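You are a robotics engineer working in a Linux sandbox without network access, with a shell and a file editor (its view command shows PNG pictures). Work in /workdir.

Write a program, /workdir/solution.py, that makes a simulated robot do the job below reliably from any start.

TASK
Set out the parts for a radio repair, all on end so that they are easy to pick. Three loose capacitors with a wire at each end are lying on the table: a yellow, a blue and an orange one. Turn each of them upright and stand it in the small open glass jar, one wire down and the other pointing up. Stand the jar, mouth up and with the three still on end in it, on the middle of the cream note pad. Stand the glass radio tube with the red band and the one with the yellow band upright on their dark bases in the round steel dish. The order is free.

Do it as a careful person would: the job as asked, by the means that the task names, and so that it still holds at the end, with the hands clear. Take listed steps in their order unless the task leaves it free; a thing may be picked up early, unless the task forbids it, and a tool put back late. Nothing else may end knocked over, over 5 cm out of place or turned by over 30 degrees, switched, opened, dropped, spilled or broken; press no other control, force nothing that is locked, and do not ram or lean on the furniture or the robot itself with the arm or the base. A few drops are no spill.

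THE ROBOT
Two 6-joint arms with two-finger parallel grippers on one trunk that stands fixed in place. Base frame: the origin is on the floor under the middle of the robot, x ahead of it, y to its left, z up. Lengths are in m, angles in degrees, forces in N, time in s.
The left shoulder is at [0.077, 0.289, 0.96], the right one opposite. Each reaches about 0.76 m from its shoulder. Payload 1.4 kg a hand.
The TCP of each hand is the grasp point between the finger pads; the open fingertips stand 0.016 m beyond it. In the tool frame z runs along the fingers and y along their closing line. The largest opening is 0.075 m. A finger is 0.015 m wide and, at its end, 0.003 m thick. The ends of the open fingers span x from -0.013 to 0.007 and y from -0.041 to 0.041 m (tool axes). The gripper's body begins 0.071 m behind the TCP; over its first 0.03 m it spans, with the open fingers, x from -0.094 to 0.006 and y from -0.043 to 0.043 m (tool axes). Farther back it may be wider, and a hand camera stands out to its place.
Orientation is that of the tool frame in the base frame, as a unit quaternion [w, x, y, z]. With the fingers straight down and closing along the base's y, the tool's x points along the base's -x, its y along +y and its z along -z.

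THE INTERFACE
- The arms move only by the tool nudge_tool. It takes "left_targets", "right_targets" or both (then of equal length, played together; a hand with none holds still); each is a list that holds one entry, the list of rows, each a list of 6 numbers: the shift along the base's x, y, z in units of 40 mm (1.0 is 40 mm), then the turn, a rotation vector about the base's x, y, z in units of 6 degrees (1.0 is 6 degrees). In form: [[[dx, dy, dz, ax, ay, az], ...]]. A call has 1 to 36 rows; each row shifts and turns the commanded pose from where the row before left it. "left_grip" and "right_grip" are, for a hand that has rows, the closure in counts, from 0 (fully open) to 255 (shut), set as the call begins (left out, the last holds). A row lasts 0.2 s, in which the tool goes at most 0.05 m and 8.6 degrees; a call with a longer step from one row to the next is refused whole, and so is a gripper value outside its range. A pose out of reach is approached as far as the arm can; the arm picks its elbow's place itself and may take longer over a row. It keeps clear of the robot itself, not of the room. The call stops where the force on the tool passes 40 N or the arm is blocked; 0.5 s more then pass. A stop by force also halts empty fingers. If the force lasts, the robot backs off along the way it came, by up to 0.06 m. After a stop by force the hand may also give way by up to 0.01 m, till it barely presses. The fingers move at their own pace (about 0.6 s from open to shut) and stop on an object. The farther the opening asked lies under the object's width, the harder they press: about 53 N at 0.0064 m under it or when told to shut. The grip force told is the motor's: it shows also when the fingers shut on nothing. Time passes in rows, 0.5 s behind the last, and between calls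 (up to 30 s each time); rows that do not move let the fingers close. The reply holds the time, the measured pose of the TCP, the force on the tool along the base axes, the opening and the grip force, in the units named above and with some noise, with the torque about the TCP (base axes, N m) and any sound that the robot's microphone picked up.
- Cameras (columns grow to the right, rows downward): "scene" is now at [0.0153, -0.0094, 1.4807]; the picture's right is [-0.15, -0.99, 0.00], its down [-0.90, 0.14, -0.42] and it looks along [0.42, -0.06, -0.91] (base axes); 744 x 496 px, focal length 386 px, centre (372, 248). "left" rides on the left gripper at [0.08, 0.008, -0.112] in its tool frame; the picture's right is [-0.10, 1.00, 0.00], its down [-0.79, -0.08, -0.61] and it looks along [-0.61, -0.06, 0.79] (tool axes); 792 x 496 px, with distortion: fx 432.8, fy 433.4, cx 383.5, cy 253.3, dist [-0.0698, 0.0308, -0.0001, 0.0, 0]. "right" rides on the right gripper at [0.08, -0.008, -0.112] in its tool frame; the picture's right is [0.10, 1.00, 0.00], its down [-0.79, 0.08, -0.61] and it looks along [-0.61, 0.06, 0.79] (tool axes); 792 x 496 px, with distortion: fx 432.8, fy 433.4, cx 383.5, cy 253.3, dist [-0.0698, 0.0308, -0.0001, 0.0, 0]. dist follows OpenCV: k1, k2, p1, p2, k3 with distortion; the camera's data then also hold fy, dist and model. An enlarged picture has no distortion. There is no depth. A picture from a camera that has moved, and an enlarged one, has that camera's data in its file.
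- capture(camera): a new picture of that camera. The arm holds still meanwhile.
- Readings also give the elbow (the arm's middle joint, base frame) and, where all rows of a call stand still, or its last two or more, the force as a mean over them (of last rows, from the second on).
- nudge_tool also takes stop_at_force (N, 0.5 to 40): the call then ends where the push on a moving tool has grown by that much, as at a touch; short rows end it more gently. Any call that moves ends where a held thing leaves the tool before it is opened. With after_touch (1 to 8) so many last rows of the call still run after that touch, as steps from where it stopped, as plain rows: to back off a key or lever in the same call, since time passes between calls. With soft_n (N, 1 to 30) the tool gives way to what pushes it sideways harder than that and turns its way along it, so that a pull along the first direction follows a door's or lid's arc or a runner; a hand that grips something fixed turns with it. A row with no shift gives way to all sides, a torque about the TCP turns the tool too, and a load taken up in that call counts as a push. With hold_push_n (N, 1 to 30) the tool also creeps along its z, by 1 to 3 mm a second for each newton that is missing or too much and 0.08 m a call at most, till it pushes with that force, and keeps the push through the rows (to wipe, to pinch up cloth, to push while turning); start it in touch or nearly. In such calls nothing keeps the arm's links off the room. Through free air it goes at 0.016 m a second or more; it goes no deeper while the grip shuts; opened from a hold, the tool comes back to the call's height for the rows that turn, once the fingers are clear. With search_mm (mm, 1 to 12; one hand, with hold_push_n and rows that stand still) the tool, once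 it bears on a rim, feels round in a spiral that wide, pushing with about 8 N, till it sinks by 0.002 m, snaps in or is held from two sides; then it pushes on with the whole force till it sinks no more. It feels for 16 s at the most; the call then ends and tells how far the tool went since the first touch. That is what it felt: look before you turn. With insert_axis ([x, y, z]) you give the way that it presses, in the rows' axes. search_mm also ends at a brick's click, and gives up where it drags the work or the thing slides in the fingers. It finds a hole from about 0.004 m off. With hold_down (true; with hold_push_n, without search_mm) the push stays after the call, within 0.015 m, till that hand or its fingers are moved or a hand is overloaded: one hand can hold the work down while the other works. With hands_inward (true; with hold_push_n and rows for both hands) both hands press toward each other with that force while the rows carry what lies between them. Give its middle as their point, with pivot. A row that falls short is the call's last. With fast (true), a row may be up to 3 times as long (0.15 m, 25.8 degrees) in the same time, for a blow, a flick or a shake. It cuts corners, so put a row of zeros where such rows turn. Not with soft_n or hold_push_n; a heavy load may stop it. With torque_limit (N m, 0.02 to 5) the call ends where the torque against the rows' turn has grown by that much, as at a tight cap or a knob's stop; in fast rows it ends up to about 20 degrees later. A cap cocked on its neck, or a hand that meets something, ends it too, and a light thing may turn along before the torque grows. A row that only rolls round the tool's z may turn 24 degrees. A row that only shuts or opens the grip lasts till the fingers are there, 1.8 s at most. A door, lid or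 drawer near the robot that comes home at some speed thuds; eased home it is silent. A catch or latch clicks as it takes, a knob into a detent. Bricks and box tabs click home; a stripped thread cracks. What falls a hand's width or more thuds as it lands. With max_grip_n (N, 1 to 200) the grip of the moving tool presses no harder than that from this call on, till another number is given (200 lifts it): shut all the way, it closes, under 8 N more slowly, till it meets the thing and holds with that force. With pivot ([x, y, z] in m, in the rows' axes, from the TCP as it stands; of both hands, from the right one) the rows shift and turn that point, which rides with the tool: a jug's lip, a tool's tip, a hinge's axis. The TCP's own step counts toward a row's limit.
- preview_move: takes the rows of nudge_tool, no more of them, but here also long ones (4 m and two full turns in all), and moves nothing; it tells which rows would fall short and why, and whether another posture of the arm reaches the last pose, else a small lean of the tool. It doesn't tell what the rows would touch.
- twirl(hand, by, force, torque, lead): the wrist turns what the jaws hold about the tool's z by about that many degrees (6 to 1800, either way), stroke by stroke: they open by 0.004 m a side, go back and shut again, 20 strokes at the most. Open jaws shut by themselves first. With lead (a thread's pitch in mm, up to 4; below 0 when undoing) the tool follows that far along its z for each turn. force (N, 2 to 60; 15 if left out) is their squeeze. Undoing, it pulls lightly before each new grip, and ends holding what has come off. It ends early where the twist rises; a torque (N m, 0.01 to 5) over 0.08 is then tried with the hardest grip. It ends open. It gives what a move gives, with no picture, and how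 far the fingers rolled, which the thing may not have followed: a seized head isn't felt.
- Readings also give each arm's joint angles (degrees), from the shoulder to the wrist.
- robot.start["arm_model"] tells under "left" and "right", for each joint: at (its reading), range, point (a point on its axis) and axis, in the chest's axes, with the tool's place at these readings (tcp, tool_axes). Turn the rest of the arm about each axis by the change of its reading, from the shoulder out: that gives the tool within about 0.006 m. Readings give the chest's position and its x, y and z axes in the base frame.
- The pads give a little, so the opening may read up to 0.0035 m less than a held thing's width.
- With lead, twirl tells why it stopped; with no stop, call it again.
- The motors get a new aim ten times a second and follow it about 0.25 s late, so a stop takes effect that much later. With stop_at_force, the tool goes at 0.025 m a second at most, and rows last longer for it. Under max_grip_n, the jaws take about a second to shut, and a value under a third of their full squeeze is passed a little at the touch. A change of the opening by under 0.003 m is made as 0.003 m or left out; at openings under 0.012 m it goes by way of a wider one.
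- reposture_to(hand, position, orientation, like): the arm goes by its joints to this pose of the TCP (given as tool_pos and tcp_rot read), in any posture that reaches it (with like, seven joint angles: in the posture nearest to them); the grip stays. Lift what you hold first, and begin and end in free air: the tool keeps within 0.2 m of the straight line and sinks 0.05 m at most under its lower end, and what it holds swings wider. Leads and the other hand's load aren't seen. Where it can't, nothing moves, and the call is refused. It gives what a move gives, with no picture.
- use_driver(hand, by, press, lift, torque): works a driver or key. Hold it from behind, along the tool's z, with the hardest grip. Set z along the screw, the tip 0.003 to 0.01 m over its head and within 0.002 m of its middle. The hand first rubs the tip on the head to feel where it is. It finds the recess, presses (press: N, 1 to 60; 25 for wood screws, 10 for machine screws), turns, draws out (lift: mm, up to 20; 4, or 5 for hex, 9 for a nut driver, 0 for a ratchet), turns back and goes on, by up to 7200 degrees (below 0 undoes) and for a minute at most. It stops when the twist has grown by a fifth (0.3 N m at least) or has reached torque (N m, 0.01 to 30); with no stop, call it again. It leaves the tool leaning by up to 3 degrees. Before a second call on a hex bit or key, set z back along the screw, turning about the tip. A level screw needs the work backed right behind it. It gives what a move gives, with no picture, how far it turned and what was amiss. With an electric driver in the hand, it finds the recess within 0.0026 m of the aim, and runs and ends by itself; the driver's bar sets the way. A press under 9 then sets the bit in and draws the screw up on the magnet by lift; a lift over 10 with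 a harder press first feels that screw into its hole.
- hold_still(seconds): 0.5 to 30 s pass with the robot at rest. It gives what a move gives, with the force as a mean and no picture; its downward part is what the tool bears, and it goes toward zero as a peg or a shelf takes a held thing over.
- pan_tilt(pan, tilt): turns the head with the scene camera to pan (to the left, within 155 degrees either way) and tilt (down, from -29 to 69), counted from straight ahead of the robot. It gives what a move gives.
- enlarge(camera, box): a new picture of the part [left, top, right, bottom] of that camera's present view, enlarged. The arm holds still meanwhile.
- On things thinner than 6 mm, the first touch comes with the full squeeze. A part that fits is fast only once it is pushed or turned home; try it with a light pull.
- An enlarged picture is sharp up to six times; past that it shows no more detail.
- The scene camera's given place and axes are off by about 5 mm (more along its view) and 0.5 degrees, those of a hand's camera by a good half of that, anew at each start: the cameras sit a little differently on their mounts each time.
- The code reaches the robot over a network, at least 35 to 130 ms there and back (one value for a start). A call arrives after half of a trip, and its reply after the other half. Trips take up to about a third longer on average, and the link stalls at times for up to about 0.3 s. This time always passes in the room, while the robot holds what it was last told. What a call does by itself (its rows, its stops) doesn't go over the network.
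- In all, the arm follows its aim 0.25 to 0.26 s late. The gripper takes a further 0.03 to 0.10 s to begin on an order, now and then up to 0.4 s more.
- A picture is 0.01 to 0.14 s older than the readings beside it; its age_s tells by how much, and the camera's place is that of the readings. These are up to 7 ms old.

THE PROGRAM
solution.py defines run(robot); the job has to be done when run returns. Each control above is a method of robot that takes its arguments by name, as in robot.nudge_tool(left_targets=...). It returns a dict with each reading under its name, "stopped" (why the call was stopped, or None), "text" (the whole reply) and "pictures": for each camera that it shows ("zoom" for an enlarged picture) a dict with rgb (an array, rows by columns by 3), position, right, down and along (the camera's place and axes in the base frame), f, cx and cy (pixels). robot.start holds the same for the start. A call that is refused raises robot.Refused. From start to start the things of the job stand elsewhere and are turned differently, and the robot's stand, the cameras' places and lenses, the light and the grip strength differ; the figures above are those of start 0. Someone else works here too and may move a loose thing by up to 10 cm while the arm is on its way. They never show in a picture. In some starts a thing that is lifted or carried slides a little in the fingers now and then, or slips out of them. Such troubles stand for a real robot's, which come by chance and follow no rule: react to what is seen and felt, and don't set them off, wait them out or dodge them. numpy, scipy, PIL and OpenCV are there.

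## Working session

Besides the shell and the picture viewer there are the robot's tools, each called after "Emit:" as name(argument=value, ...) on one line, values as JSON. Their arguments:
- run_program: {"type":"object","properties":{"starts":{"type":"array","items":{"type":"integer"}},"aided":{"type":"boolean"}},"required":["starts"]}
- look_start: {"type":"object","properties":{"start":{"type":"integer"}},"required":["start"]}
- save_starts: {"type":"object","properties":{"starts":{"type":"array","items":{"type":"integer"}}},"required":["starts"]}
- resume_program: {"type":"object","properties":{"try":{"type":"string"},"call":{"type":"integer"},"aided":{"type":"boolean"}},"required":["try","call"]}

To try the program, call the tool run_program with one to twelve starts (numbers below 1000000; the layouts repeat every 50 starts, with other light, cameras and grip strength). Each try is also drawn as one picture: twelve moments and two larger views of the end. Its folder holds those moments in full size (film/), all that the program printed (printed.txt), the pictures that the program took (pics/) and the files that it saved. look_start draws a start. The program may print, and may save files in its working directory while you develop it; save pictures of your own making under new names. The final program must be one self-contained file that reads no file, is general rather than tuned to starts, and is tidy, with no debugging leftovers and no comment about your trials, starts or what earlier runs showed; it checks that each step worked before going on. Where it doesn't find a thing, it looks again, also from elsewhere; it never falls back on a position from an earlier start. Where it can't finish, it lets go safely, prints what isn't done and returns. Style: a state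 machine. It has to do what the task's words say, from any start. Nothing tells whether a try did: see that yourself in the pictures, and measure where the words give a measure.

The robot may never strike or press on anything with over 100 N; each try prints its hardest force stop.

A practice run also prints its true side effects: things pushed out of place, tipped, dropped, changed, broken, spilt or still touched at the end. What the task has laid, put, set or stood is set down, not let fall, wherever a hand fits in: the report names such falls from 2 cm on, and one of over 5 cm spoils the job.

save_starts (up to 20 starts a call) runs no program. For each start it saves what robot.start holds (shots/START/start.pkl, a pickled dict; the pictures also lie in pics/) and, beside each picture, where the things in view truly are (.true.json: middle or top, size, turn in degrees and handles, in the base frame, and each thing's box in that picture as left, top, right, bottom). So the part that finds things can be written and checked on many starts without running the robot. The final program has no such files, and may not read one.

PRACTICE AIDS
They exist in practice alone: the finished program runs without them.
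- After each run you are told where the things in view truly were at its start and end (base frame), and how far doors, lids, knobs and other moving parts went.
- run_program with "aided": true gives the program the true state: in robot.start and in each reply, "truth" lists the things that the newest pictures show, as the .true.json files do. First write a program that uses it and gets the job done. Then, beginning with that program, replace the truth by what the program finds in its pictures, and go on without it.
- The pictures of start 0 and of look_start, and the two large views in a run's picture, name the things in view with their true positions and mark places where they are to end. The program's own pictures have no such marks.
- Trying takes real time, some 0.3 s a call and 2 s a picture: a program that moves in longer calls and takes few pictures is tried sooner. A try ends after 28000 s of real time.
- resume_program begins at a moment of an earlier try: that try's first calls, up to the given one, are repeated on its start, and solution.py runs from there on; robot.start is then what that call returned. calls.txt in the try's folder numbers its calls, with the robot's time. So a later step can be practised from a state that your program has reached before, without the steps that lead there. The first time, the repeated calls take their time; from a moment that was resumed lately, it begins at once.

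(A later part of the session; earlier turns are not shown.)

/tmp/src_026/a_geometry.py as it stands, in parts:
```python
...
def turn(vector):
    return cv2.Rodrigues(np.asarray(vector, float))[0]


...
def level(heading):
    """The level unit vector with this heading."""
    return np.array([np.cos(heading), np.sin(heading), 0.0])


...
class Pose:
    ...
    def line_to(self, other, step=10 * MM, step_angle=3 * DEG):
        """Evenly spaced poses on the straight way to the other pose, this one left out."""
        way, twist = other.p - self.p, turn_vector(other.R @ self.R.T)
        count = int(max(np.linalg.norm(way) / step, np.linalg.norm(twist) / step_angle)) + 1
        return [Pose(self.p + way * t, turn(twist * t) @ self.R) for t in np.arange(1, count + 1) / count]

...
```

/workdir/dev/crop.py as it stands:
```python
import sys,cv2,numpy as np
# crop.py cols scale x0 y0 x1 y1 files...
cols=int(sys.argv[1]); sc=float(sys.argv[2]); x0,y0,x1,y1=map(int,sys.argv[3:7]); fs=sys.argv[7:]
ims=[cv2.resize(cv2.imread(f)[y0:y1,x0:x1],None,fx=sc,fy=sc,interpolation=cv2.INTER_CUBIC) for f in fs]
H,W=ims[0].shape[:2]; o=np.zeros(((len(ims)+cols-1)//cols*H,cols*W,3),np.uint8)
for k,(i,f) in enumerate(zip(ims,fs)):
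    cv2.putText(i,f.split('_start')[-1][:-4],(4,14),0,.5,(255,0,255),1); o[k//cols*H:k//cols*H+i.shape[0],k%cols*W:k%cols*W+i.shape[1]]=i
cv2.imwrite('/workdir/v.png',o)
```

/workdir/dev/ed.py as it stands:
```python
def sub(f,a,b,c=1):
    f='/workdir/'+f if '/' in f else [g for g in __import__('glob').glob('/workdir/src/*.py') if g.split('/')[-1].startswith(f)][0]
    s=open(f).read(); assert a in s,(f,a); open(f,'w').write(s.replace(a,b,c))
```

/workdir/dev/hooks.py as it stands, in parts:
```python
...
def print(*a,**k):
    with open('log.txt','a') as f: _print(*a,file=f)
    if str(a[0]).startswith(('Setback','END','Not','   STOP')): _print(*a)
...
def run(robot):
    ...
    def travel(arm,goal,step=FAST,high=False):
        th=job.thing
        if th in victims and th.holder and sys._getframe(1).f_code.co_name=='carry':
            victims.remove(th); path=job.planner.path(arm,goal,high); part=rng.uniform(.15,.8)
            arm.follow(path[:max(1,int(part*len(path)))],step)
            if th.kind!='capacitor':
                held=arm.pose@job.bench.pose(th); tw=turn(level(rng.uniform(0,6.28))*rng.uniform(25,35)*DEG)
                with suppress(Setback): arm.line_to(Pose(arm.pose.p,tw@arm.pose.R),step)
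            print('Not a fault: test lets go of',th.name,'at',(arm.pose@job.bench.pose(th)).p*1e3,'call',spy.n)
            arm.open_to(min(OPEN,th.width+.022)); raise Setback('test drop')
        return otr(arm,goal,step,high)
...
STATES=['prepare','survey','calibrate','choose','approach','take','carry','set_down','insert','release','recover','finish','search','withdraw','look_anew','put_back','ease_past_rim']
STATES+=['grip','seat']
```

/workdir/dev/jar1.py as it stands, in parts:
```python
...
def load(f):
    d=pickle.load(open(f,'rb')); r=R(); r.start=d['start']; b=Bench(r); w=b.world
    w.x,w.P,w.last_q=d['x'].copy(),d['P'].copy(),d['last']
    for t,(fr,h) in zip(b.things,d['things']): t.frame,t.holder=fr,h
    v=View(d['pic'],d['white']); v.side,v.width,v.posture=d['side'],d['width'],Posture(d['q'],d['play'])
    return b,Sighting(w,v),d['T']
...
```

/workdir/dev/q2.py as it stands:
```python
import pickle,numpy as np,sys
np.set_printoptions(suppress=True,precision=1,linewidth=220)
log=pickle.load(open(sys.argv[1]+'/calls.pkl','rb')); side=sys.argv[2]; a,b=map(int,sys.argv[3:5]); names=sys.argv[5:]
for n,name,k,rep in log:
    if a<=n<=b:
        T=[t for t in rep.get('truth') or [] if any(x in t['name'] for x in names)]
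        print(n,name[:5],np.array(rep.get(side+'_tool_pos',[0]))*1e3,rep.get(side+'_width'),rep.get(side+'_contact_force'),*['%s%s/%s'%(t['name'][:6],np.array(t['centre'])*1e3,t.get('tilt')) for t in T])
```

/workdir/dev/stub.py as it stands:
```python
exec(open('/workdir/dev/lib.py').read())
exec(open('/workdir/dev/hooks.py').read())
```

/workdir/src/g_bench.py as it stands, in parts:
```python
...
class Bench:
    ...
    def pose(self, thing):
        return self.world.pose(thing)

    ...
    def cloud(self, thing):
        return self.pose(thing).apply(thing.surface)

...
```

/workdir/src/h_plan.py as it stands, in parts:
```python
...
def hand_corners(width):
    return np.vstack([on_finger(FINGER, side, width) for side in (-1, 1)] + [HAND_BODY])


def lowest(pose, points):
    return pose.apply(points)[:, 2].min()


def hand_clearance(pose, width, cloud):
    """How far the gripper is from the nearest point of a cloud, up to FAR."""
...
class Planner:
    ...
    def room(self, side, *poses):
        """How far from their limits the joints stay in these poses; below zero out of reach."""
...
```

```bash
cd /workdir; python3 - <<'E'
exec(open('/workdir/dev/ed.py').read())
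sub('dev/hooks.py',"""held=arm.pose@job.bench.pose(th); tw=turn(level(rng.uniform(0,6.28))*rng.uniform(25,35)*DEG)
                with suppress(Setback): arm.line_to(Pose(arm.pose.p,tw@arm.pose.R),step)""","""for _ in range(60):
                    tw=turn(level(rng.uniform(0,6.28))*rng.uniform(*((50,65) if th.kind=='jar' else (25,35)))*DEG); P=Pose(arm.pose.p+UP*.008,tw@arm.pose.R)
                    if job.planner.room(arm.side,P)>.05 and lowest(P,hand_corners(OPEN))>TABLE+.018 and hand_clearance(P,OPEN,job.planner.cloud())>.005: break
                with suppress(Setback): arm.line_to(P,step)""")
sub('dev/hooks.py',"STATES+=['grip','seat']","STATES+=['grip']")
E
python3 - <<'E'
import re
s=open('/workdir/dev/hooks.py').read()
print(s[s.index("            if th.kind!='capacitor':"):][:700])
E
```

```text
            if th.kind!='capacitor':
                for _ in range(60):
                    tw=turn(level(rng.uniform(0,6.28))*rng.uniform(*((50,65) if th.kind=='jar' else (25,35)))*DEG); P=Pose(arm.pose.p+UP*.008,tw@arm.pose.R)
                    if job.planner.room(arm.side,P)>.05 and lowest(P,hand_corners(OPEN))>TABLE+.018 and hand_clearance(P,OPEN,job.planner.cloud())>.005: break
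                with suppress(Setback): arm.line_to(P,step)
            print('Not a fault: test lets go of',th.name,'at',(arm.pose@job.bench.pose(th)).p*1e3,'call',spy.n)
            arm.open_to(min(OPEN,th.width+.022)); raise Setback('test drop')
        return otr(arm,goal,step,high)
    job.travel=travel
 
```

Emit:
run_program(starts=[69,54,58,60,65,72], aided=true)

```text
start 69: the program ran to its end; ended at 499 s after 215 calls; force stops 0; side effects: nut jar tipped; picture: runs/028_start69/film.png
truly, at the start (base frame, m): electrolytic capacitor middle [0.472, 0.058, 0.766], turned -117.0 degrees; nut jar top [0.529, -0.09, 0.764], turned -38.0 degrees; dipped film capacitor middle [0.4, -0.144, 0.767], turned -127.0 degrees; polyester capacitor middle [0.569, 0.035, 0.765], turned -98.0 degrees; small glass jar middle [0.529, -0.09, 0.786], turned -38.0 degrees; stock list pad middle [0.48, 0.241, 0.762], turned -85.0 degrees; six-volt radio tube middle [0.588, -0.191, 0.802], turned 36.0 degrees; dish top [0.445, -0.389, 0.774], turned 2.0 degrees; four-volt radio tube middle [0.495, -0.191, 0.807], turned -88.0 degrees; steel parts dish middle [0.445, -0.389, 0.781], turned 2.0 degrees; old paper capacitor middle [0.635, -0.285, 0.768], turned -80.0 degrees; large carbon resistor middle [0.635, -0.05, 0.764], turned -82.0 degrees; jar lid middle [0.62, 0.25, 0.766], turned -90.0 degrees; film resistor middle [0.685, -0.085, 0.764], turned -102.0 degrees
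truly, at the end (base frame, m): 
truly, parts that move: tester test key slides from 0 (shut) to 2 (open) mm: -0 at the start, -0 to -0 on the way, -0 at the end; tester range dial turns from 0 (shut) to 120 (open) degrees: 0 at the start, 0 to 0 on the way, 0 at the end; left sprung contact slides from 0 (shut) to 1 (open) mm: -0 at the start, -0 to -0 on the way, -0 at the end; parts scale tare button slides from 0 (shut) to 2 (open) mm: -0 at the start, -0 to -0 on the way, -0 at the end
Not a fault: test lets go of jar at [494.  -58.8 812.8] call 100
Setback: test drop.
Setback: the jar is not seen where it should be.
Setback: the jar is not seen where it should be.
Setback: the jar is not seen where it should be.
Setback: the jar is not seen where it should be.
Setback: the jar is not seen where it should be.
Setback: the jar is not seen where it should be.
Setback: the jar is not seen where it should be.
Setback: the jar is not seen where it should be.
Not done: the jar is not in its place.
Not done: the orange capacitor is not in its place.
Not done: the blue capacitor is not in its place.
Not done: the yellow capacitor is not in its place.
END jar-pad [  35 -276   69] caps [-115 -109  -38]/0 [-43  93 -39]/0 [ 54  70 -40]/0 tubes [26 -5 35]/0 [-20 -20  40]/0
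END calls 215 t 499.0 real 593 {'pan_tilt': 1, 'nudge_tool': 480, 'enlarge': 22, 'capture': 49}

start 54: the program ran to its end; ended at 540 s after 287 calls; force stops 0; side effects: none; picture: runs/028_start54/film.png
truly, at the start (base frame, m): electrolytic capacitor middle [0.383, 0.038, 0.766], turned -160.0 degrees; nut jar top [0.574, 0.095, 0.764], turned 74.0 degrees; dipped film capacitor middle [0.353, -0.096, 0.767], turned 86.0 degrees; polyester capacitor middle [0.449, 0.156, 0.765], turned 177.0 degrees; small glass jar middle [0.574, 0.095, 0.786], turned 74.0 degrees; stock list pad middle [0.492, 0.326, 0.762], turned -107.0 degrees; six-volt radio tube middle [0.578, -0.123, 0.802], turned 7.0 degrees; dish top [0.402, -0.352, 0.774], turned -179.0 degrees; four-volt radio tube middle [0.514, -0.221, 0.807], turned -50.0 degrees; steel parts dish middle [0.402, -0.352, 0.781], turned -179.0 degrees; old paper capacitor middle [0.635, -0.235, 0.768], turned -80.0 degrees; large carbon resistor middle [0.635, 0.0, 0.764], turned -82.0 degrees; film resistor middle [0.685, -0.035, 0.764], turned -102.0 degrees; tester test key middle [0.741, -0.234, 0.8], slid to -0.0 (shut 0.0, open 0.002); tester range dial middle [0.743, -0.284, 0.808], turned to 0.0 degrees (shut 0.0, open 120.0); sponge middle [0.55, -0.54, 0.776]
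truly, at the end (base frame, m): electrolytic capacitor middle [0.506, 0.333, 0.831], turned -143.0 degrees; nut jar top [0.495, 0.325, 0.768], turned 145.0 degrees; dipped film capacitor middle [0.502, 0.32, 0.814], turned -13.0 degrees; polyester capacitor middle [0.484, 0.327, 0.814], turned 164.0 degrees; small glass jar middle [0.495, 0.325, 0.79], turned 145.0 degrees; stock list pad middle [0.492, 0.326, 0.762], turned -107.0 degrees; six-volt radio tube middle [0.433, -0.357, 0.816], turned -28.0 degrees; dish top [0.402, -0.352, 0.774], turned -179.0 degrees; four-volt radio tube middle [0.39, -0.373, 0.821], turned -46.0 degrees; steel parts dish middle [0.402, -0.352, 0.781], turned -179.0 degrees; sponge middle [0.55, -0.54, 0.776]
truly, parts that move: tester test key slides from 0 (shut) to 2 (open) mm: -0 at the start, -0 to -0 on the way, -0 at the end; tester range dial turns from 0 (shut) to 120 (open) degrees: 0 at the start, 0 to 0 on the way, 0 at the end; left sprung contact slides from 0 (shut) to 1 (open) mm: -0 at the start, -0 to -0 on the way, -0 at the end; parts scale tare button slides from 0 (shut) to 2 (open) mm: -0 at the start, -0 to -0 on the way, -0 at the end; right sprung contact slides from 0 (shut) to 1 (open) mm: -0 at the start, -0 to -0 on the way, -0 at the end
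Not a fault: test lets go of jar at [515.  216.3 810.7] call 96
Setback: test drop.
Setback: the blue capacitor is not seen where it should be.
Setback: the blue capacitor is not seen where it should be.
Setback: the yellow capacitor is not seen where it should be.
Setback: the blue capacitor is not seen where it should be.
Setback: the blue capacitor is not seen where it should be.
Setback: the blue capacitor is not seen where it should be.
Not done: the blue capacitor is not in its place.
END jar-pad [ 3 -1 28] caps [ 7 -5 50]/89 [11  8 67]/89 [-11   2  50]/92 tubes [31 -5 35]/0 [-12 -21  40]/0
END calls 287 t 540.3 real 640 {'pan_tilt': 1, 'nudge_tool': 484, 'enlarge': 19, 'capture': 81}

start 58: the program ran to its end; ended at 454 s after 234 calls; force stops 0; side effects: nut jar tipped; nut jar was dropped, not set down; picture: runs/028_start58/film.png
truly, at the start (base frame, m): electrolytic capacitor middle [0.423, 0.176, 0.766], turned -144.0 degrees; nut jar top [0.379, 0.047, 0.764], turned -82.0 degrees; dipped film capacitor middle [0.397, -0.073, 0.767], turned -52.0 degrees; polyester capacitor middle [0.597, 0.127, 0.765], turned 78.0 degrees; small glass jar middle [0.379, 0.047, 0.786], turned -82.0 degrees; stock list pad middle [0.407, 0.314, 0.762], turned -78.0 degrees; six-volt radio tube middle [0.591, -0.057, 0.802], turned -63.0 degrees; dish top [0.418, -0.265, 0.774], turned 165.0 degrees; four-volt radio tube middle [0.56, -0.244, 0.807], turned -108.0 degrees; steel parts dish middle [0.418, -0.265, 0.781], turned 165.0 degrees; old paper capacitor middle [0.635, -0.185, 0.768], turned -80.0 degrees; large carbon resistor middle [0.635, 0.05, 0.764], turned -82.0 degrees; jar lid middle [0.62, 0.35, 0.766], turned -90.0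 degrees
truly, at the end (base frame, m): electrolytic capacitor middle [0.454, 0.19, 0.766], turned -122.0 degrees; dipped film capacitor middle [0.397, -0.073, 0.767], turned -52.0 degrees; polyester capacitor middle [0.597, 0.127, 0.765], turned 78.0 degrees; stock list pad middle [0.407, 0.314, 0.762], turned -78.0 degrees; six-volt radio tube middle [0.45, -0.261, 0.816], turned -86.0 degrees; dish top [0.418, -0.265, 0.774], turned 165.0 degrees; four-volt radio tube middle [0.408, -0.289, 0.821], turned -51.0 degrees; steel parts dish middle [0.418, -0.265, 0.781], turned 165.0 degrees; sponge middle [0.55, -0.49, 0.776]
truly, parts that move: tester test key slides from 0 (shut) to 2 (open) mm: -0 at the start, -0 to -0 on the way, -0 at the end; tester range dial turns from 0 (shut) to 120 (open) degrees: 0 at the start, 0 to 0 on the way, 0 at the end; parts scale tare button slides from 0 (shut) to 2 (open) mm: -0 at the start, -0 to -0 on the way, -0 at the end; left sprung contact slides from 0 (shut) to 1 (open) mm: -0 at the start, -0 to -0 on the way, -0 at the end
Not a fault: test lets go of jar at [382.3 155.9 818.3] call 99
Setback: test drop.
Not done: the jar is not in its place.
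Not done: the orange capacitor is not in its place.
Not done: the blue capacitor is not in its place.
Not done: the yellow capacitor is not in its place.
END jar-pad [-235 -289 -693] caps [225 -98 724]/0 [282 165 723]/0 [425 102 722]/0 tubes [32  4 35]/0 [-10 -24  40]/0
END calls 234 t 453.9 real 578 {'pan_tilt': 1, 'nudge_tool': 447, 'enlarge': 12, 'capture': 68}

start 60: the program ran to its end; ended at 689 s after 354 calls; force stops 0; side effects: capacitor on the floor; picture: runs/028_start60/film.png
truly, at the start (base frame, m): electrolytic capacitor middle [0.54, 0.085, 0.766], turned 177.0 degrees; nut jar top [0.619, -0.086, 0.764], turned 90.0 degrees; dipped film capacitor middle [0.501, -0.066, 0.767], turned -129.0 degrees; polyester capacitor middle [0.574, 0.026, 0.765], turned -40.0 degrees; small glass jar middle [0.619, -0.086, 0.786], turned 90.0 degrees; stock list pad middle [0.451, 0.217, 0.762], turned 69.0 degrees; six-volt radio tube middle [0.492, -0.22, 0.802], turned 147.0 degrees; dish top [0.533, -0.429, 0.774], turned -168.0 degrees; four-volt radio tube middle [0.623, -0.302, 0.807], turned 95.0 degrees; steel parts dish middle [0.533, -0.429, 0.781], turned -168.0 degrees; old paper capacitor middle [0.685, -0.285, 0.768], turned -80.0 degrees; sponge middle [0.6, -0.59, 0.776]
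truly, at the end (base frame, m): electrolytic capacitor middle [0.325, 0.077, 0.006], turned 119.0 degrees; nut jar top [0.446, 0.22, 0.768], turned 85.0 degrees; dipped film capacitor middle [0.44, 0.213, 0.815], turned 22.0 degrees; polyester capacitor middle [0.453, 0.22, 0.809], turned 129.0 degrees; small glass jar middle [0.446, 0.22, 0.79], turned 85.0 degrees; stock list pad middle [0.451, 0.217, 0.762], turned 68.0 degrees; six-volt radio tube middle [0.563, -0.438, 0.816], turned 123.0 degrees; dish top [0.533, -0.429, 0.774], turned -168.0 degrees; four-volt radio tube middle [0.526, -0.399, 0.821], turned 56.0 degrees; steel parts dish middle [0.533, -0.429, 0.781], turned -168.0 degrees; sponge middle [0.6, -0.59, 0.776]
truly, parts that move: tester test key slides from 0 (shut) to 2 (open) mm: -0 at the start, -0 to -0 on the way, -0 at the end; tester range dial turns from 0 (shut) to 120 (open) degrees: 0 at the start, 0 to 0 on the way, 0 at the end; parts scale tare button slides from 0 (shut) to 2 (open) mm: -0 at the start, -0 to -0 on the way, -0 at the end; right sprung contact slides from 0 (shut) to 1 (open) mm: -0 at the start, -0 to -0 on the way, -0 at the end; left sprung contact slides from 0 (shut) to 1 (open) mm: -0 at the start, -0 to -0 on the way, -0 at the end
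Not a fault: test lets go of jar at [569.2  82.5 814.9] call 102
Setback: test drop.
Not done: the blue capacitor is not in its place.
END jar-pad [-5  3 28] caps [-6 -7 51]/88 [-121 -143 -758]/133 [ 7  0 45]/61 tubes [30 -9 35]/0 [-7 30 40]/0
END calls 354 t 688.7 real 739 {'pan_tilt': 1, 'nudge_tool': 573, 'enlarge': 16, 'capture': 91}

start 65: the program ran to its end; ended at 420 s after 224 calls; force stops 0; side effects: nut jar tipped; picture: runs/028_start65/film.png
truly, at the start (base frame, m): electrolytic capacitor middle [0.354, 0.119, 0.766], turned 148.0 degrees; nut jar top [0.466, 0.047, 0.764], turned -125.0 degrees; dipped film capacitor middle [0.373, -0.04, 0.767], turned 125.0 degrees; polyester capacitor middle [0.516, 0.205, 0.765], turned -17.0 degrees; small glass jar middle [0.466, 0.047, 0.786], turned -125.0 degrees; stock list pad middle [0.458, 0.331, 0.762], turned 165.0 degrees; six-volt radio tube middle [0.528, -0.047, 0.802], turned -19.0 degrees; dish top [0.37, -0.268, 0.774], turned -71.0 degrees; four-volt radio tube middle [0.521, -0.135, 0.807], turned -98.0 degrees; steel parts dish middle [0.37, -0.268, 0.781], turned -71.0 degrees; old paper capacitor middle [0.585, -0.185, 0.768], turned -80.0 degrees; large carbon resistor middle [0.585, 0.05, 0.764], turned -82.0 degrees; jar lid middle [0.57, 0.35, 0.766], turned -90.0 degrees; film resistor middle [0.635, 0.015, 0.764], turned -102.0 degrees; tester test key middle [0.691, -0.184, 0.8], slid to -0.0 (shut 0.0, open 0.002); tester range dial middle [0.693, -0.234, 0.808], turned to 0.0 degrees (shut 0.0, open 120.0)
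truly, at the end (base frame, m): electrolytic capacitor middle [0.354, 0.119, 0.766], turned 148.0 degrees; nut jar top [0.407, 0.532, 0.785], turned 123.0 degrees; dipped film capacitor middle [0.373, -0.04, 0.767], turned 126.0 degrees; polyester capacitor middle [0.516, 0.205, 0.765], turned -17.0 degrees; small glass jar middle [0.389, 0.52, 0.784], turned 123.0 degrees; stock list pad middle [0.458, 0.331, 0.762], turned 165.0 degrees; six-volt radio tube middle [0.398, -0.263, 0.816], turned -34.0 degrees; dish top [0.37, -0.268, 0.774], turned -71.0 degrees; four-volt radio tube middle [0.349, -0.256, 0.821], turned -117.0 degrees; sponge middle [0.5, -0.49, 0.776]; steel parts dish middle [0.37, -0.268, 0.781], turned -71.0 degrees; jar lid middle [0.57, 0.35, 0.766], turned -90.0 degrees; unsealed disc pouch middle [0.46, -0.78, 0.764], turned -96.0 degrees; parts scale tare button middle [0.604, -0.46, 0.779], slid to -0.0 (shut 0.0, open 0.002)
truly, parts that move: tester test key slides from 0 (shut) to 2 (open) mm: -0 at the start, -0 to -0 on the way, -0 at the end; tester range dial turns from 0 (shut) to 120 (open) degrees: 0 at the start, 0 to 0 on the way, 0 at the end; parts scale tare button slides from 0 (shut) to 2 (open) mm: -0 at the start, -0 to -0 on the way, -0 at the end; left sprung contact slides from 0 (shut) to 1 (open) mm: -0 at the start, -0 to -0 on the way, -0 at the end; right sprung contact slides from 0 (shut) to 1 (open) mm: -0 at the start, -0 to -0 on the way, -0 at the end; case lid turns from 0 (shut) to 150 (open) degrees: -0 at the start, -0 to -0 on the way, -0 at the end
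   STOP call 99 stopped in row 6 (left hand): the held thing left the tool; the commanded pose i 0.0404 0.0496
Setback: the left arm stopped: stopped in row 6 (left hand): the held thing left the tool; the commanded pose is now the measured one.
Not a fault: test lets go of jar at [461.8 174.1 805.2] call 121
Setback: test drop.
   STOP call 218 stopped in row 5 (left hand): the held thing left the tool; the commanded pose i 0.0094 0.069
Setback: the left arm stopped: stopped in row 5 (left hand): the held thing left the tool; the commanded pose is now the measured one.
Not done: the jar is not in its place.
Not done: the orange capacitor is not in its place.
Not done: the blue capacitor is not in its place.
Not done: the yellow capacitor is not in its place.
END jar-pad [-69 189  22] caps [ -16 -560    9]/0 [ -35 -401    8]/0 [ 127 -315    7]/0 tubes [28  5 35]/0 [-21  12  40]/0
END calls 224 t 420.3 real 506 {'pan_tilt': 1, 'nudge_tool': 383, 'enlarge': 15, 'capture': 63}

start 72: the program ran to its end; ended at 689 s after 358 calls; force stops 0; side effects: capacitor on the floor; picture: runs/028_start72/film.png
truly, at the start (base frame, m): electrolytic capacitor middle [0.422, 0.135, 0.766], turned 142.0 degrees; nut jar top [0.426, 0.059, 0.764], turned 82.0 degrees; dipped film capacitor middle [0.452, -0.038, 0.767], turned -26.0 degrees; polyester capacitor middle [0.584, 0.085, 0.765], turned -47.0 degrees; small glass jar middle [0.426, 0.059, 0.786], turned 82.0 degrees; stock list pad middle [0.512, 0.36, 0.762], turned -155.0 degrees; six-volt radio tube middle [0.572, -0.06, 0.802], turned 88.0 degrees; dish top [0.542, -0.314, 0.774], turned 118.0 degrees; four-volt radio tube middle [0.624, -0.095, 0.807], turned -98.0 degrees; steel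 parts dish middle [0.542, -0.314, 0.781], turned 118.0 degrees; old paper capacitor middle [0.685, -0.185, 0.768], turned -80.0 degrees
truly, at the end (base frame, m): nut jar top [0.512, 0.361, 0.768], turned 159.0 degrees; dipped film capacitor middle [0.506, 0.366, 0.814], turned -66.0 degrees; polyester capacitor middle [0.522, 0.361, 0.814], turned -169.0 degrees; small glass jar middle [0.512, 0.361, 0.79], turned 159.0 degrees; stock list pad middle [0.512, 0.36, 0.762], turned -155.0 degrees; six-volt radio tube middle [0.572, -0.312, 0.816], turned 94.0 degrees; dish top [0.542, -0.314, 0.774], turned 118.0 degrees; four-volt radio tube middle [0.535, -0.291, 0.821], turned -148.0 degrees; steel parts dish middle [0.542, -0.314, 0.781], turned 118.0 degrees; sponge middle [0.6, -0.49, 0.776]
truly, parts that move: tester test key slides from 0 (shut) to 2 (open) mm: -0 at the start, -0 to -0 on the way, -0 at the end; tester range dial turns from 0 (shut) to 120 (open) degrees: 0 at the start, 0 to 0 on the way, 0 at the end; parts scale tare button slides from 0 (shut) to 2 (open) mm: -0 at the start, -0 to -0 on the way, -0 at the end
Not a fault: test lets go of jar at [451.6 138.9 815.6] call 105
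Setback: test drop.
Not done: the blue capacitor is not in its place.
END jar-pad [ -64 -206   70] caps [   4 -192  -39]/0 [-26 -19 -40]/0 [136 -69 -41]/0 tubes [30  2 35]/0 [-7 23 40]/0
END calls 358 t 688.7 real 751 {'pan_tilt': 1, 'nudge_tool': 584, 'enlarge': 15, 'capture': 92}
```

```bash
cd /workdir; cat > dev/trk.py <<'E'
import pickle,sys,numpy as np
log=pickle.load(open(sys.argv[1]+'/calls.pkl','rb')); a=int(sys.argv[2]); last={}
for n,name,k,rep in log:
    for t in rep.get('truth') or []:
        if 'centre' in t and any(x in t['name'] for x in sys.argv[3:]):
            c=np.array(t['centre'])*1e3
            if n>=a and (t['name'] not in last or np.linalg.norm(c-last[t['name']])>6): print('%d:%s(%d %d %d)/%s'%(n,t['name'][:4],*c,t.get('tilt')),end=' '); last[t['name']]=c
print()
E
for s in 60 72; do echo == $s; python3 dev/trk.py runs/028_start$s 90 "small glass" electro; grep -n "approach\|Setback\|search\|release" runs/028_start$s/log.txt | cut -d: -f2- | tr '\n' ';' | cut -c1-900; echo; done
```

```text
== 60
90:elec(540 85 766)/0 90:smal(619 -86 786)/0 99:smal(614 -84 796)/2 101:smal(575 93 813)/2 102:smal(580 93 830)/50 103:elec(325 77 6)/133 103:smal(578 79 786)/0 104:smal(577 70 786)/0 265:smal(575 70 802)/1 267:smal(443 220 817)/2 270:smal(442 221 806)/4 272:smal(441 221 800)/4 273:smal(442 221 792)/4 
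34 t=82 approach tR right direct h10 t30 l0;53 t=114 release;59 t=122 approach tY right direct h-1 t30 l0;78 t=154 release;84 t=162 approach jar left direct h-35 t48 l0;Setback: test drop.;109 t=213 search;145 t=290 search;181 t=366 search;217 t=437 search;253 t=504 approach jar left direct h36 t40 l0;274 t=538 release;280 t=547 approach cO left direct h192 t40 l8;310 t=611 release;317 t=622 approach cY left direct h0 t40 l0;347 t=677 release;

== 72
90:elec(422 135 766)/0 90:smal(426 59 786)/0 102:smal(424 61 806)/1 104:smal(448 155 823)/1 105:smal(448 154 832)/54 
34 t=82 approach tR right direct h-5 t30 l0;55 t=119 release;61 t=127 approach tY right direct h20 t30 l0;81 t=163 release;87 t=171 approach jar left direct h-32 t30 l0;Setback: test drop.;112 t=221 search;148 t=297 search;184 t=374 search;220 t=444 search;256 t=513 approach jar left direct h-25 t30 l0;277 t=546 release;283 t=555 approach cO left direct h0 t40 l0;314 t=611 release;321 t=622 approach cY left direct h0 t40 l0;351 t=675 release;
```

```bash
cd /workdir; echo == 54; awk '/approach cO/{f=1} f' runs/028_start54/log.txt | grep -v "withdraw\|recover\|take" | cut -c1-120 | head -64;  python3 dev/trk.py runs/028_start54 130 electro dipped polyester
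```

```text
== 54
127 t=243 approach cO left direct h0 t40 l0
   130 look l found cO,dish cO(-2.8 -1.0 0.3) pad(-2.1 5.5 0.5)
   132 look l found cO,dish surprise 16 cO(-2.9 -1.0 0.4) pad(-2.1 5.6 0.5)
   134 look l found cO cO(-2.9 -1.0 0.5) pad(-2.0 5.6 0.5)
     touch 137 [-1.5  0.3  1.6]
   140 look l found cO MISSED tR cO(-3.0 -1.3 2.1 tilt 90/1) pad(-2.0 5.6 0.5)
140 t=270 carry w 13.0
     plan jar h-89 az-100 rise64 s3.4
   143 look l found cY,jar,cO cO(-2.3 3.3 0.0 tilt 7/84) jar(-2.0 5.0 0.0)
   144 look l found cY cO(-2.3 3.3 0.1 tilt 7/84) jar(-2.0 5.0 0.0)
   144 look l found cY cO(-2.3 3.3 0.1 tilt 7/84) jar(-2.0 5.0 0.0)
144 t=285 insert
     plan jar h-89 az-100 rise64 s3.4
   146 look l found cY,pad,cO cO(-1.7 4.2 -0.3 tilt 7/84) jar(-2.0 4.9 0.0)
     feel 148 [ 0.5 -1.6  0.9]
     feel 149 [-0.6 -1.3 -1.9]
     feel 150 [-0.4 -1.5 -1.6]
   151 look l found pad,cO cO(-1.9 5.3 -1.0 tilt 6/85) jar(-2.0 4.9 0.0)
     feel 152 [ 0.6  1.2 -1.8]
   153 look l found pad,cO cO(-2.0 6.0 -0.9 tilt 6/85) jar(-2.0 4.9 0.0)
     feel 154 [-1.9  0.1 -3.5]
     feel 155 [ 0.2  0.2 -2.8]
156 t=302 release
   160 look l found cO,cY,pad cO(-1.0 4.8 -0.7 tilt 8/84) jar(-2.1 4.8 0.0)
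   160 look l found cO,cY,pad cO(-1.0 4.8 -0.6 tilt 8/84) jar(-2.1 4.8 0.0)
   163 survey changed [] lost []  heights cO 51.9/51.0
163 t=314 approach cB left direct h0 t35 l0
   166 look l found cB,cO,cY,pad MISSED jar cB(-2.1 1.5 0.3) jar(-2.4 4.6 -0.0)
   168 look l found cB,cO,cY,jar,pad cB(-2.1 1.5 0.4) jar(-2.2 4.4 -0.1)
   170 look l found cB,cO,cY,jar,pad cB(-2.1 1.4 0.4) jar(-2.0 4.5 -0.2)
     touch 174 [-1.7  0.9  0.6]
   177 look l found cO,cY,jar,pad,cB cB(1.2 1.8 0.2 tilt 90/1) jar(-2.0 4.5 -0.3)
177 t=339 carry w 10.9
     plan jar h-79 az40 rise60 s1.2
   180 look l found cO,cY,jar,cB cB(-2.3 3.3 -0.6 tilt 6/94) jar(-2.0 4.8 -0.3)
   181 look l found cY cB(-2.3 3.4 -0.5 tilt 6/94) jar(-2.0 4.8 -0.3)
   181 look l found cY cB(-2.3 3.4 -0.5 tilt 6/94) jar(-2.0 4.8 -0.3)
181 t=350 insert
     plan jar h-79 az40 rise60 s1.4
   183 look l found cY,pad,cB cB(-1.6 4.0 -0.9 tilt 6/94) jar(-2.0 4.8 -0.3)
     feel 187 [ 0.4  0.2 -0. ]
     feel 188 [-0.5  0.8 -1.7]
     feel 189 [-1.4  0.7 -2. ]
   190 look l found cY,pad,cB cB(-1.9 5.0 -0.8 tilt 7/95) jar(-2.0 4.8 -0.3)
     feel 191 [-2.  -0.6 -0.9]
   192 look l found cY,pad,cB cB(-1.4 4.2 -1.3 tilt 7/95) jar(-2.0 4.7 -0.3)
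     feel 193 [-0.4  0.1 -1.5]
     feel 195 [0.7 0.3 2.8]
196 t=371 release
   200 look l found cB,cO,cY,pad surprise 15 cB(2.6 1.8 -16.5 tilt 6/89) jar(-3.5 5.9 -0.3)
   200 look l found cB,cO,cY,pad cB(2.6 1.8 -16.4 tilt 5/89) jar(-3.5 5.9 -0.3)
   203 survey changed ['cB'] lost [] cB(43.4 40.6 -65.0) heights cO 51.3/50.0
203 t=383 approach cB left DETOUR h0 t15 l0
   206 look l found cB,cO,jar cB(43.2 39.4 -65.0) jar(-3.9 6.1 -0.3)
   208 look l found cO,jar MISSED cB cB(43.1 39.2 -65.0) jar(-4.0 6.0 -0.3)
Setback: the blue capacitor is not seen where it should be.
   212 survey changed [] lost []  heights cO 51.2/50.0
212 t=400 approach cB left DETOUR h0 t15 l0
   215 look l found cB,cO,jar cB(43.1 39.3 -65.0) jar(-3.9 6.0 -0.3)
   217 look l found cO,jar MISSED cB cB(43.1 39.3 -65.0) jar(-4.0 6.0 -0.3)
Setback: the blue capacitor is not seen where it should be.
   221 survey changed [] lost []  heights cO 51.1/50.0
221 t=417 approach cY left direct h0 t40 l0
   224 look l found cO,cY,jar,pad MISSED cB cY(-2.9 3.3 0.3) jar(-3.9 6.0 -0.3)
130:elec(383 38 766)/0 130:dipp(353 -96 767)/0 130:poly(449 156 765)/0 139:dipp(349 -94 788)/1 141:dipp(432 160 855)/58 142:dipp(427 315 931)/84 145:dipp(497 319 889)/84 147:dipp(494 315 883)/85 148:dipp(495 316 872)/85 149:dipp(494 315 858)/85 150:dipp(495 316 848)/85 152:dipp(496 319 838)/85 154:dipp(494 319 828)/85 155:dipp(496 320 822)/85 156:dipp(492 318 817)/85 176:elec(380 41 788)/1 178:elec(435 291 912)/86 179:elec(443 320 930)/94 182:elec(509 342 888)/94 184:elec(509 337 883)/94 187:elec(509 337 875)/95 188:elec(507 336 863)/95 189:elec(505 336 852)/95 191:elec(503 335 843)/95 193:elec(505 335 834)/95 196:dipp(504 320 815)/89 225:poly(533 156 765)/0 242:poly(531 158 785)/1 244:poly(479 314 917)/68 245:poly(453 391 929)/94 248:poly(479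 330 891)/92 250:poly(478 329 884)/92 251:poly(479 327 870)/92 252:poly(481 328 859)/91 253:poly(482 329 846)/91 255:poly(484 329 836)/91 258:poly(486 328 825)/92 260:poly(484 327 814)/92 
```

```bash
cd /workdir; for s in 69 65; do echo == $s; awk '/test lets go/{f=1} f' runs/028_start$s/log.txt | grep -v "withdraw\|recover\|take\|pad(XX" | sed 's/ pad(.*//' | cut -c1-100 | head -$((s==69?30:70)); python3 dev/trk.py runs/028_start$s 96 "small glass"; done
```

```text
== 69
Not a fault: test lets go of jar at [494.  -58.8 812.8] call 100
Setback: test drop.
   107 survey changed ['jar'] lost [] jar(-73.3 -132.7 -45.0) heights
107 t=211 approach jar left direct h-51 t40 l0
   110 look l found cO,tY,dish MISSED jar jar(-73.3 -132.7 -45.0)
Setback: the jar is not seen where it should be.
   114 survey changed [] lost []  heights
114 t=227 approach jar left direct h-21 t40 l0
   117 look l found cO,cY,tR,tY,dish MISSED jar jar(-73.4 -132.7 -45.1)
Setback: the jar is not seen where it should be.
   121 survey changed [] lost []  heights
121 t=244 approach cO right direct h0 t46 l-8
   124 look r found cB,cO,cY MISSED jar cO(-12.7 -5.7 0.2)
   126 look r found cO,cY cO(-12.7 -5.7 0.3)
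   128 look r found cO cO(-12.7 -5.7 0.3)
     touch 130 [2.3 0.8 1.3]
   133 look r found cB,pad,cO MISSED jar cO(-6.7 -5.1 28.5 tilt 90/0)
133 t=268 carry w 13.5
     plan jar h-60 az-60 rise66 s3.6
   136 look r found cY,cO MISSED jar cO(18.9 26.6 158.3 tilt 6/0) jar(-73.4 -132.6 -45.1)
Setback: the jar is not seen where it should be.
137 t=280 look_anew
   141 survey changed [] lost []  heights
141 t=294 carry w 13.3
     plan jar h-60 az-60 rise66 s3.6
   144 look r found cY,cO MISSED jar cO(17.5 23.1 158.1 tilt 6/0) jar(-73.4 -132.6 -45.1)
Setback: the jar is not seen where it should be.
145 t=311 look_anew
   149 survey changed [] lost []  heights
149 t=324 carry w 13.3
96:smal(528 -91 786)/0 97:smal(523 -88 795)/2 99:smal(511 -34 814)/2 100:smal(515 -35 831)/53 
== 65
Not a fault: test lets go of jar at [461.8 174.1 805.2] call 121
Setback: test drop.
   128 survey changed ['jar'] lost [] jar(-0.3 4.6 1.1) heights
128 t=250 approach jar right DETOUR h180 t45 l-8
   131 look r found cB,cY,jar,pad jar(-0.8 4.3 1.0)
   133 look r found cB,cY,jar,pad jar(-0.9 3.9 1.0)
   135 look r found cY,jar jar(-1.0 3.8 1.0)
   137 look r found jar jar(-1.0 3.9 1.0)
   143 look r found pad,jar jar(-1.5 2.7 0.6 tilt 82/98)
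143 t=280 carry w 48.0
     plan None h-39 az0 rise20 s-0.6
   146 look r found cO,tR,jar jar(-1.2 2.5 3.7 tilt 89/91)
146 t=291 set_down
   150 look r found cB,cO,tR,jar jar(-1.7 1.9 2.2 tilt 90/90)
     touch 152 [-0.5 -1.   0.9]
152 t=299 release
   155 look r found cB,cO,tR,tY MISSED jar jar(24.4 20.5 0.5)
   158 survey changed ['jar'] lost [] jar(-1.0 1.3 0.3) heights
158 t=309 approach jar left DETOUR h180 t45 l0
   161 look l found cO,jar,tR,dish jar(-1.9 0.9 0.7)
   163 look l found cO,jar,dish jar(-2.0 1.1 0.8)
   165 look l found cO,jar,dish jar(-2.1 1.2 0.9)
   167 look l found cO,jar jar(-2.0 1.1 0.7)
   170 look l found cO,tY,jar surprise 18 jar(-1.7 1.2 1.3 tilt 80/98)
170 t=334 carry w 47.8
     plan None h35 az0 rise20 s0.7
   172 look l found jar jar(-6.0 7.9 0.5 tilt 90/89)
172 t=342 set_down
   174 look l found jar jar(-5.7 8.6 0.2 tilt 89/88)
     touch 175 [ 1.9  1.5 -0.3]
175 t=345 release
   178 look l found jar surprise 23 jar(-9.9 18.5 -3.2)
   181 survey changed ['jar'] lost [] jar(0.1 8.0 0.6) heights
181 t=352 approach jar left DETOUR h180 t45 l0
   184 look l found jar,pad surprise 21 jar(-3.0 9.3 0.6)
   186 look l found jar jar(-3.4 9.2 0.5)
   188 look l found jar jar(-3.6 9.0 0.5)
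   191 look l found jar jar(-3.7 9.0 0.5)
   194 look l found jar jar(-4.7 8.7 1.7 tilt 82/93)
194 t=374 carry w 47.0
     plan None h35 az0 rise20 s0.7
   196 look l found jar jar(-6.0 9.8 2.1 tilt 89/85)
196 t=377 set_down
   198 look l found jar jar(-6.1 10.3 1.2 tilt 89/86)
     touch 199 [3.5 3.  1.5]
199 t=380 release
   202 look l found jar jar(-3.9 10.8 -2.2)
   205 survey changed [] lost []  heights
205 t=387 approach jar left DETOUR h180 t45 l0
   208 look l found jar jar(-3.4 10.6 -2.3)
   210 look l found jar jar(-3.5 10.4 -2.1)
   212 look l found jar jar(-3.5 10.2 -2.1)
   216 look l found jar jar(-3.6 10.3 -2.0)
   STOP call 218 stopped in row 5 (left hand): the held thing left the tool; the commanded pose i 0.
Setback: the left arm stopped: stopped in row 5 (left hand): the held thing left the tool; the comma
   224 survey changed ['jar'] lost [] jar(-2.9 9.9 0.1) heights
224 t=420 finish
Not done: the jar is not in its place.
Not done: the orange capacitor is not in its place.
Not done: the blue capacitor is not in its place.
Not done: the yellow capacitor is not in its place.
END jar-pad [-69 189  22] caps [ -16 -560    9]/0 [ -35 -401    8]/0 [ 127 -315    7]/0 tubes [28  5
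END calls 224 t 420.3 real 506 {'pan_tilt': 1, 'nudge_tool': 383, 'enlarge': 15, 'capture': 63}
96:smal(466 47 786)/0 118:smal(463 50 806)/1 120:smal(459 194 811)/0 121:smal(462 193 819)/60 122:smal(569 73 783)/99 142:smal(563 72 795)/98 144:smal(401 54 823)/92 145:smal(374 47 811)/91 147:smal(367 38 787)/90 148:smal(370 44 800)/90 151:smal(372 45 789)/90 153:smal(375 48 784)/90 154:smal(345 25 784)/99 169:smal(344 26 806)/98 171:smal(389 515 805)/89 173:smal(388 516 793)/88 175:smal(391 519 784)/90 176:smal(393 509 784)/99 193:smal(392 504 805)/93 195:smal(390 514 803)/85 197:smal(389 516 793)/86 199:smal(393 519 785)/87 
```

```bash
cd /workdir; python3 dev/q2.py runs/028_start54 left 186 200 electro dipped "small glass" | cut -c1-200; sed -n 192,201p runs/028_start54/calls.txt | tr '\n' ';'; python3 dev/crop.py 4 1.5 250 20 530 330 runs/028_start54/ov/{190,192,200,248}_left.jpg 2>&1 | tail -1; ls runs/028_start54/ov | tr '\n' ' ' | cut -c560-1100
```

```text
186 nudge [492.  343.9 885.8] 0.0111 [-2.4, -3.0, 0.7] electr[508. 337. 882.]/95 dipped[494. 317. 815.]/84 small [495. 326. 790.]/0
187 nudge [492.  344.7 878.9] 0.0111 [1.4, -0.3, 0.3] electr[509. 337. 875.]/95 dipped[494. 317. 815.]/84 small [495. 326. 790.]/0
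188 nudge [490.1 343.9 866.3] 0.0111 [-0.1, -0.5, 1.6] electr[507. 336. 863.]/95 dipped[494. 317. 815.]/84 small [495. 326. 790.]/0
189 nudge [488.2 341.6 855.2] 0.0111 [-0.1, -0.5, 2.0] electr[505. 336. 852.]/95 dipped[494. 317. 815.]/84 small [495. 326. 790.]/0
190 captu [0.] None None electr[505. 336. 852.]/95 dipped[494. 317. 815.]/84 small [495. 326. 790.]/0
191 nudge [486.2 340.  845.6] 0.0111 [-1.2, 0.7, 1.5] electr[503. 335. 843.]/95 dipped[494. 317. 815.]/84 small [495. 326. 790.]/0
192 captu [0.] None None electr[503. 335. 843.]/95 dipped[494. 317. 815.]/84 small [495. 326. 790.]/0
193 nudge [487.2 340.2 837.4] 0.0111 [0.0, 0.9, 0.8] electr[505. 335. 834.]/95 dipped[494. 317. 815.]/84 small [495. 326. 790.]/0
194 nudge [487.5 340.3 835.4] 0.0111 [-4.6, -3.0, 2.7] electr[505. 335. 832.]/95 dipped[495. 317. 815.]/84 small [495. 326. 791.]/0
195 nudge [487.4 339.8 835.1] 0.0111 [-1.8, -0.3, 2.9] electr[505. 334. 832.]/95 dipped[495. 317. 815.]/84 small [495. 325. 790.]/0
196 nudge [490.  340.6 834.9] 0.0111 [-4.6, -2.3, 4.4] electr[508. 335. 832.]/96 dipped[504. 320. 815.]/89 small [497. 326. 791.]/3
197 nudge [489.6 341.  829.8] 0.0181 [-2.0, -1.0, 1.0] electr[506. 333. 831.]/90 dipped[501. 319. 814.]/89 small [495. 325. 790.]/0
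198 nudge [494.8 344.6 880.7] 0.0181 [0.7, 0.2, -1.5] electr[506. 333. 831.]/89 dipped[502. 320. 814.]/89 small [495. 325. 790.]/0
199 nudge [425.1 326.5 896. ] 0.0181 [2.1, 1.5, -1.3] electr[506. 333. 831.]/89 dipped[502. 320. 814.]/89 small [495. 325. 790.]/0
200 captu [0.] None None electr[506. 333. 831.]/89 dipped[502. 320. 814.]/89 small [495. 325. 790.]/0
192 364.9 s capture;193 366.7 s nudge_tool;194 368.1 s nudge_tool;195 369.4 s nudge_tool;196 371.1 s nudge_tool;197 372.9 s nudge_tool;198 376.0 s nudge_tool;199 377.9 s nudge_tool;200 378.0 s capture;201 383.4 s nudge_tool;TypeError: 'NoneType' object is not subscriptable
left.jpg 115_left.jpg 117_left.jpg 119_left.jpg 124_left.jpg 127_head.jpg 130_left.jpg 132_left.jpg 134_left.jpg 140_left.jpg 143_left.jpg 144_left.jpg 146_left.jpg 151_left.jpg 153_left.jpg 160_left.jpg 163_head.jpg 166_left.jpg 168_left.jpg 170_left.jpg 177_left.jpg 180_left.jpg 181_left.jpg 183_left.jpg 190_left.jpg 192_left.jpg 200_left.jpg 203_head.jpg 206_left.jpg 208_left.jpg 212_head.jpg 215_left.jpg 217_left.jpg 221_head.jpg 224_left.jpg 226_left.jpg 230_head.jpg 233_left.jpg 235_left.jpg 237_left.jpg 243_left.jpg 246_left.jpg
```

```bash
cd /workdir; python3 dev/crop.py 4 1.5 230 0 530 330 runs/028_start54/ov/{181,190,192,200}_left.jpg; cp v.png v1.png; python3 - <<'E'
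import cv2,numpy as np
a=cv2.imread('/workdir/v1.png'); h=cv2.imread('/workdir/runs/028_start54/ov/203_head.jpg'); print(h.shape)
c=cv2.resize(h[120:285,250:500],None,fx=3,fy=3,interpolation=cv2.INTER_CUBIC)
cv2.imwrite('/workdir/v.png',np.hstack([a[:495],c[:a[:495].shape[0]]]))
E
```

```text
(496, 1488, 3)
```

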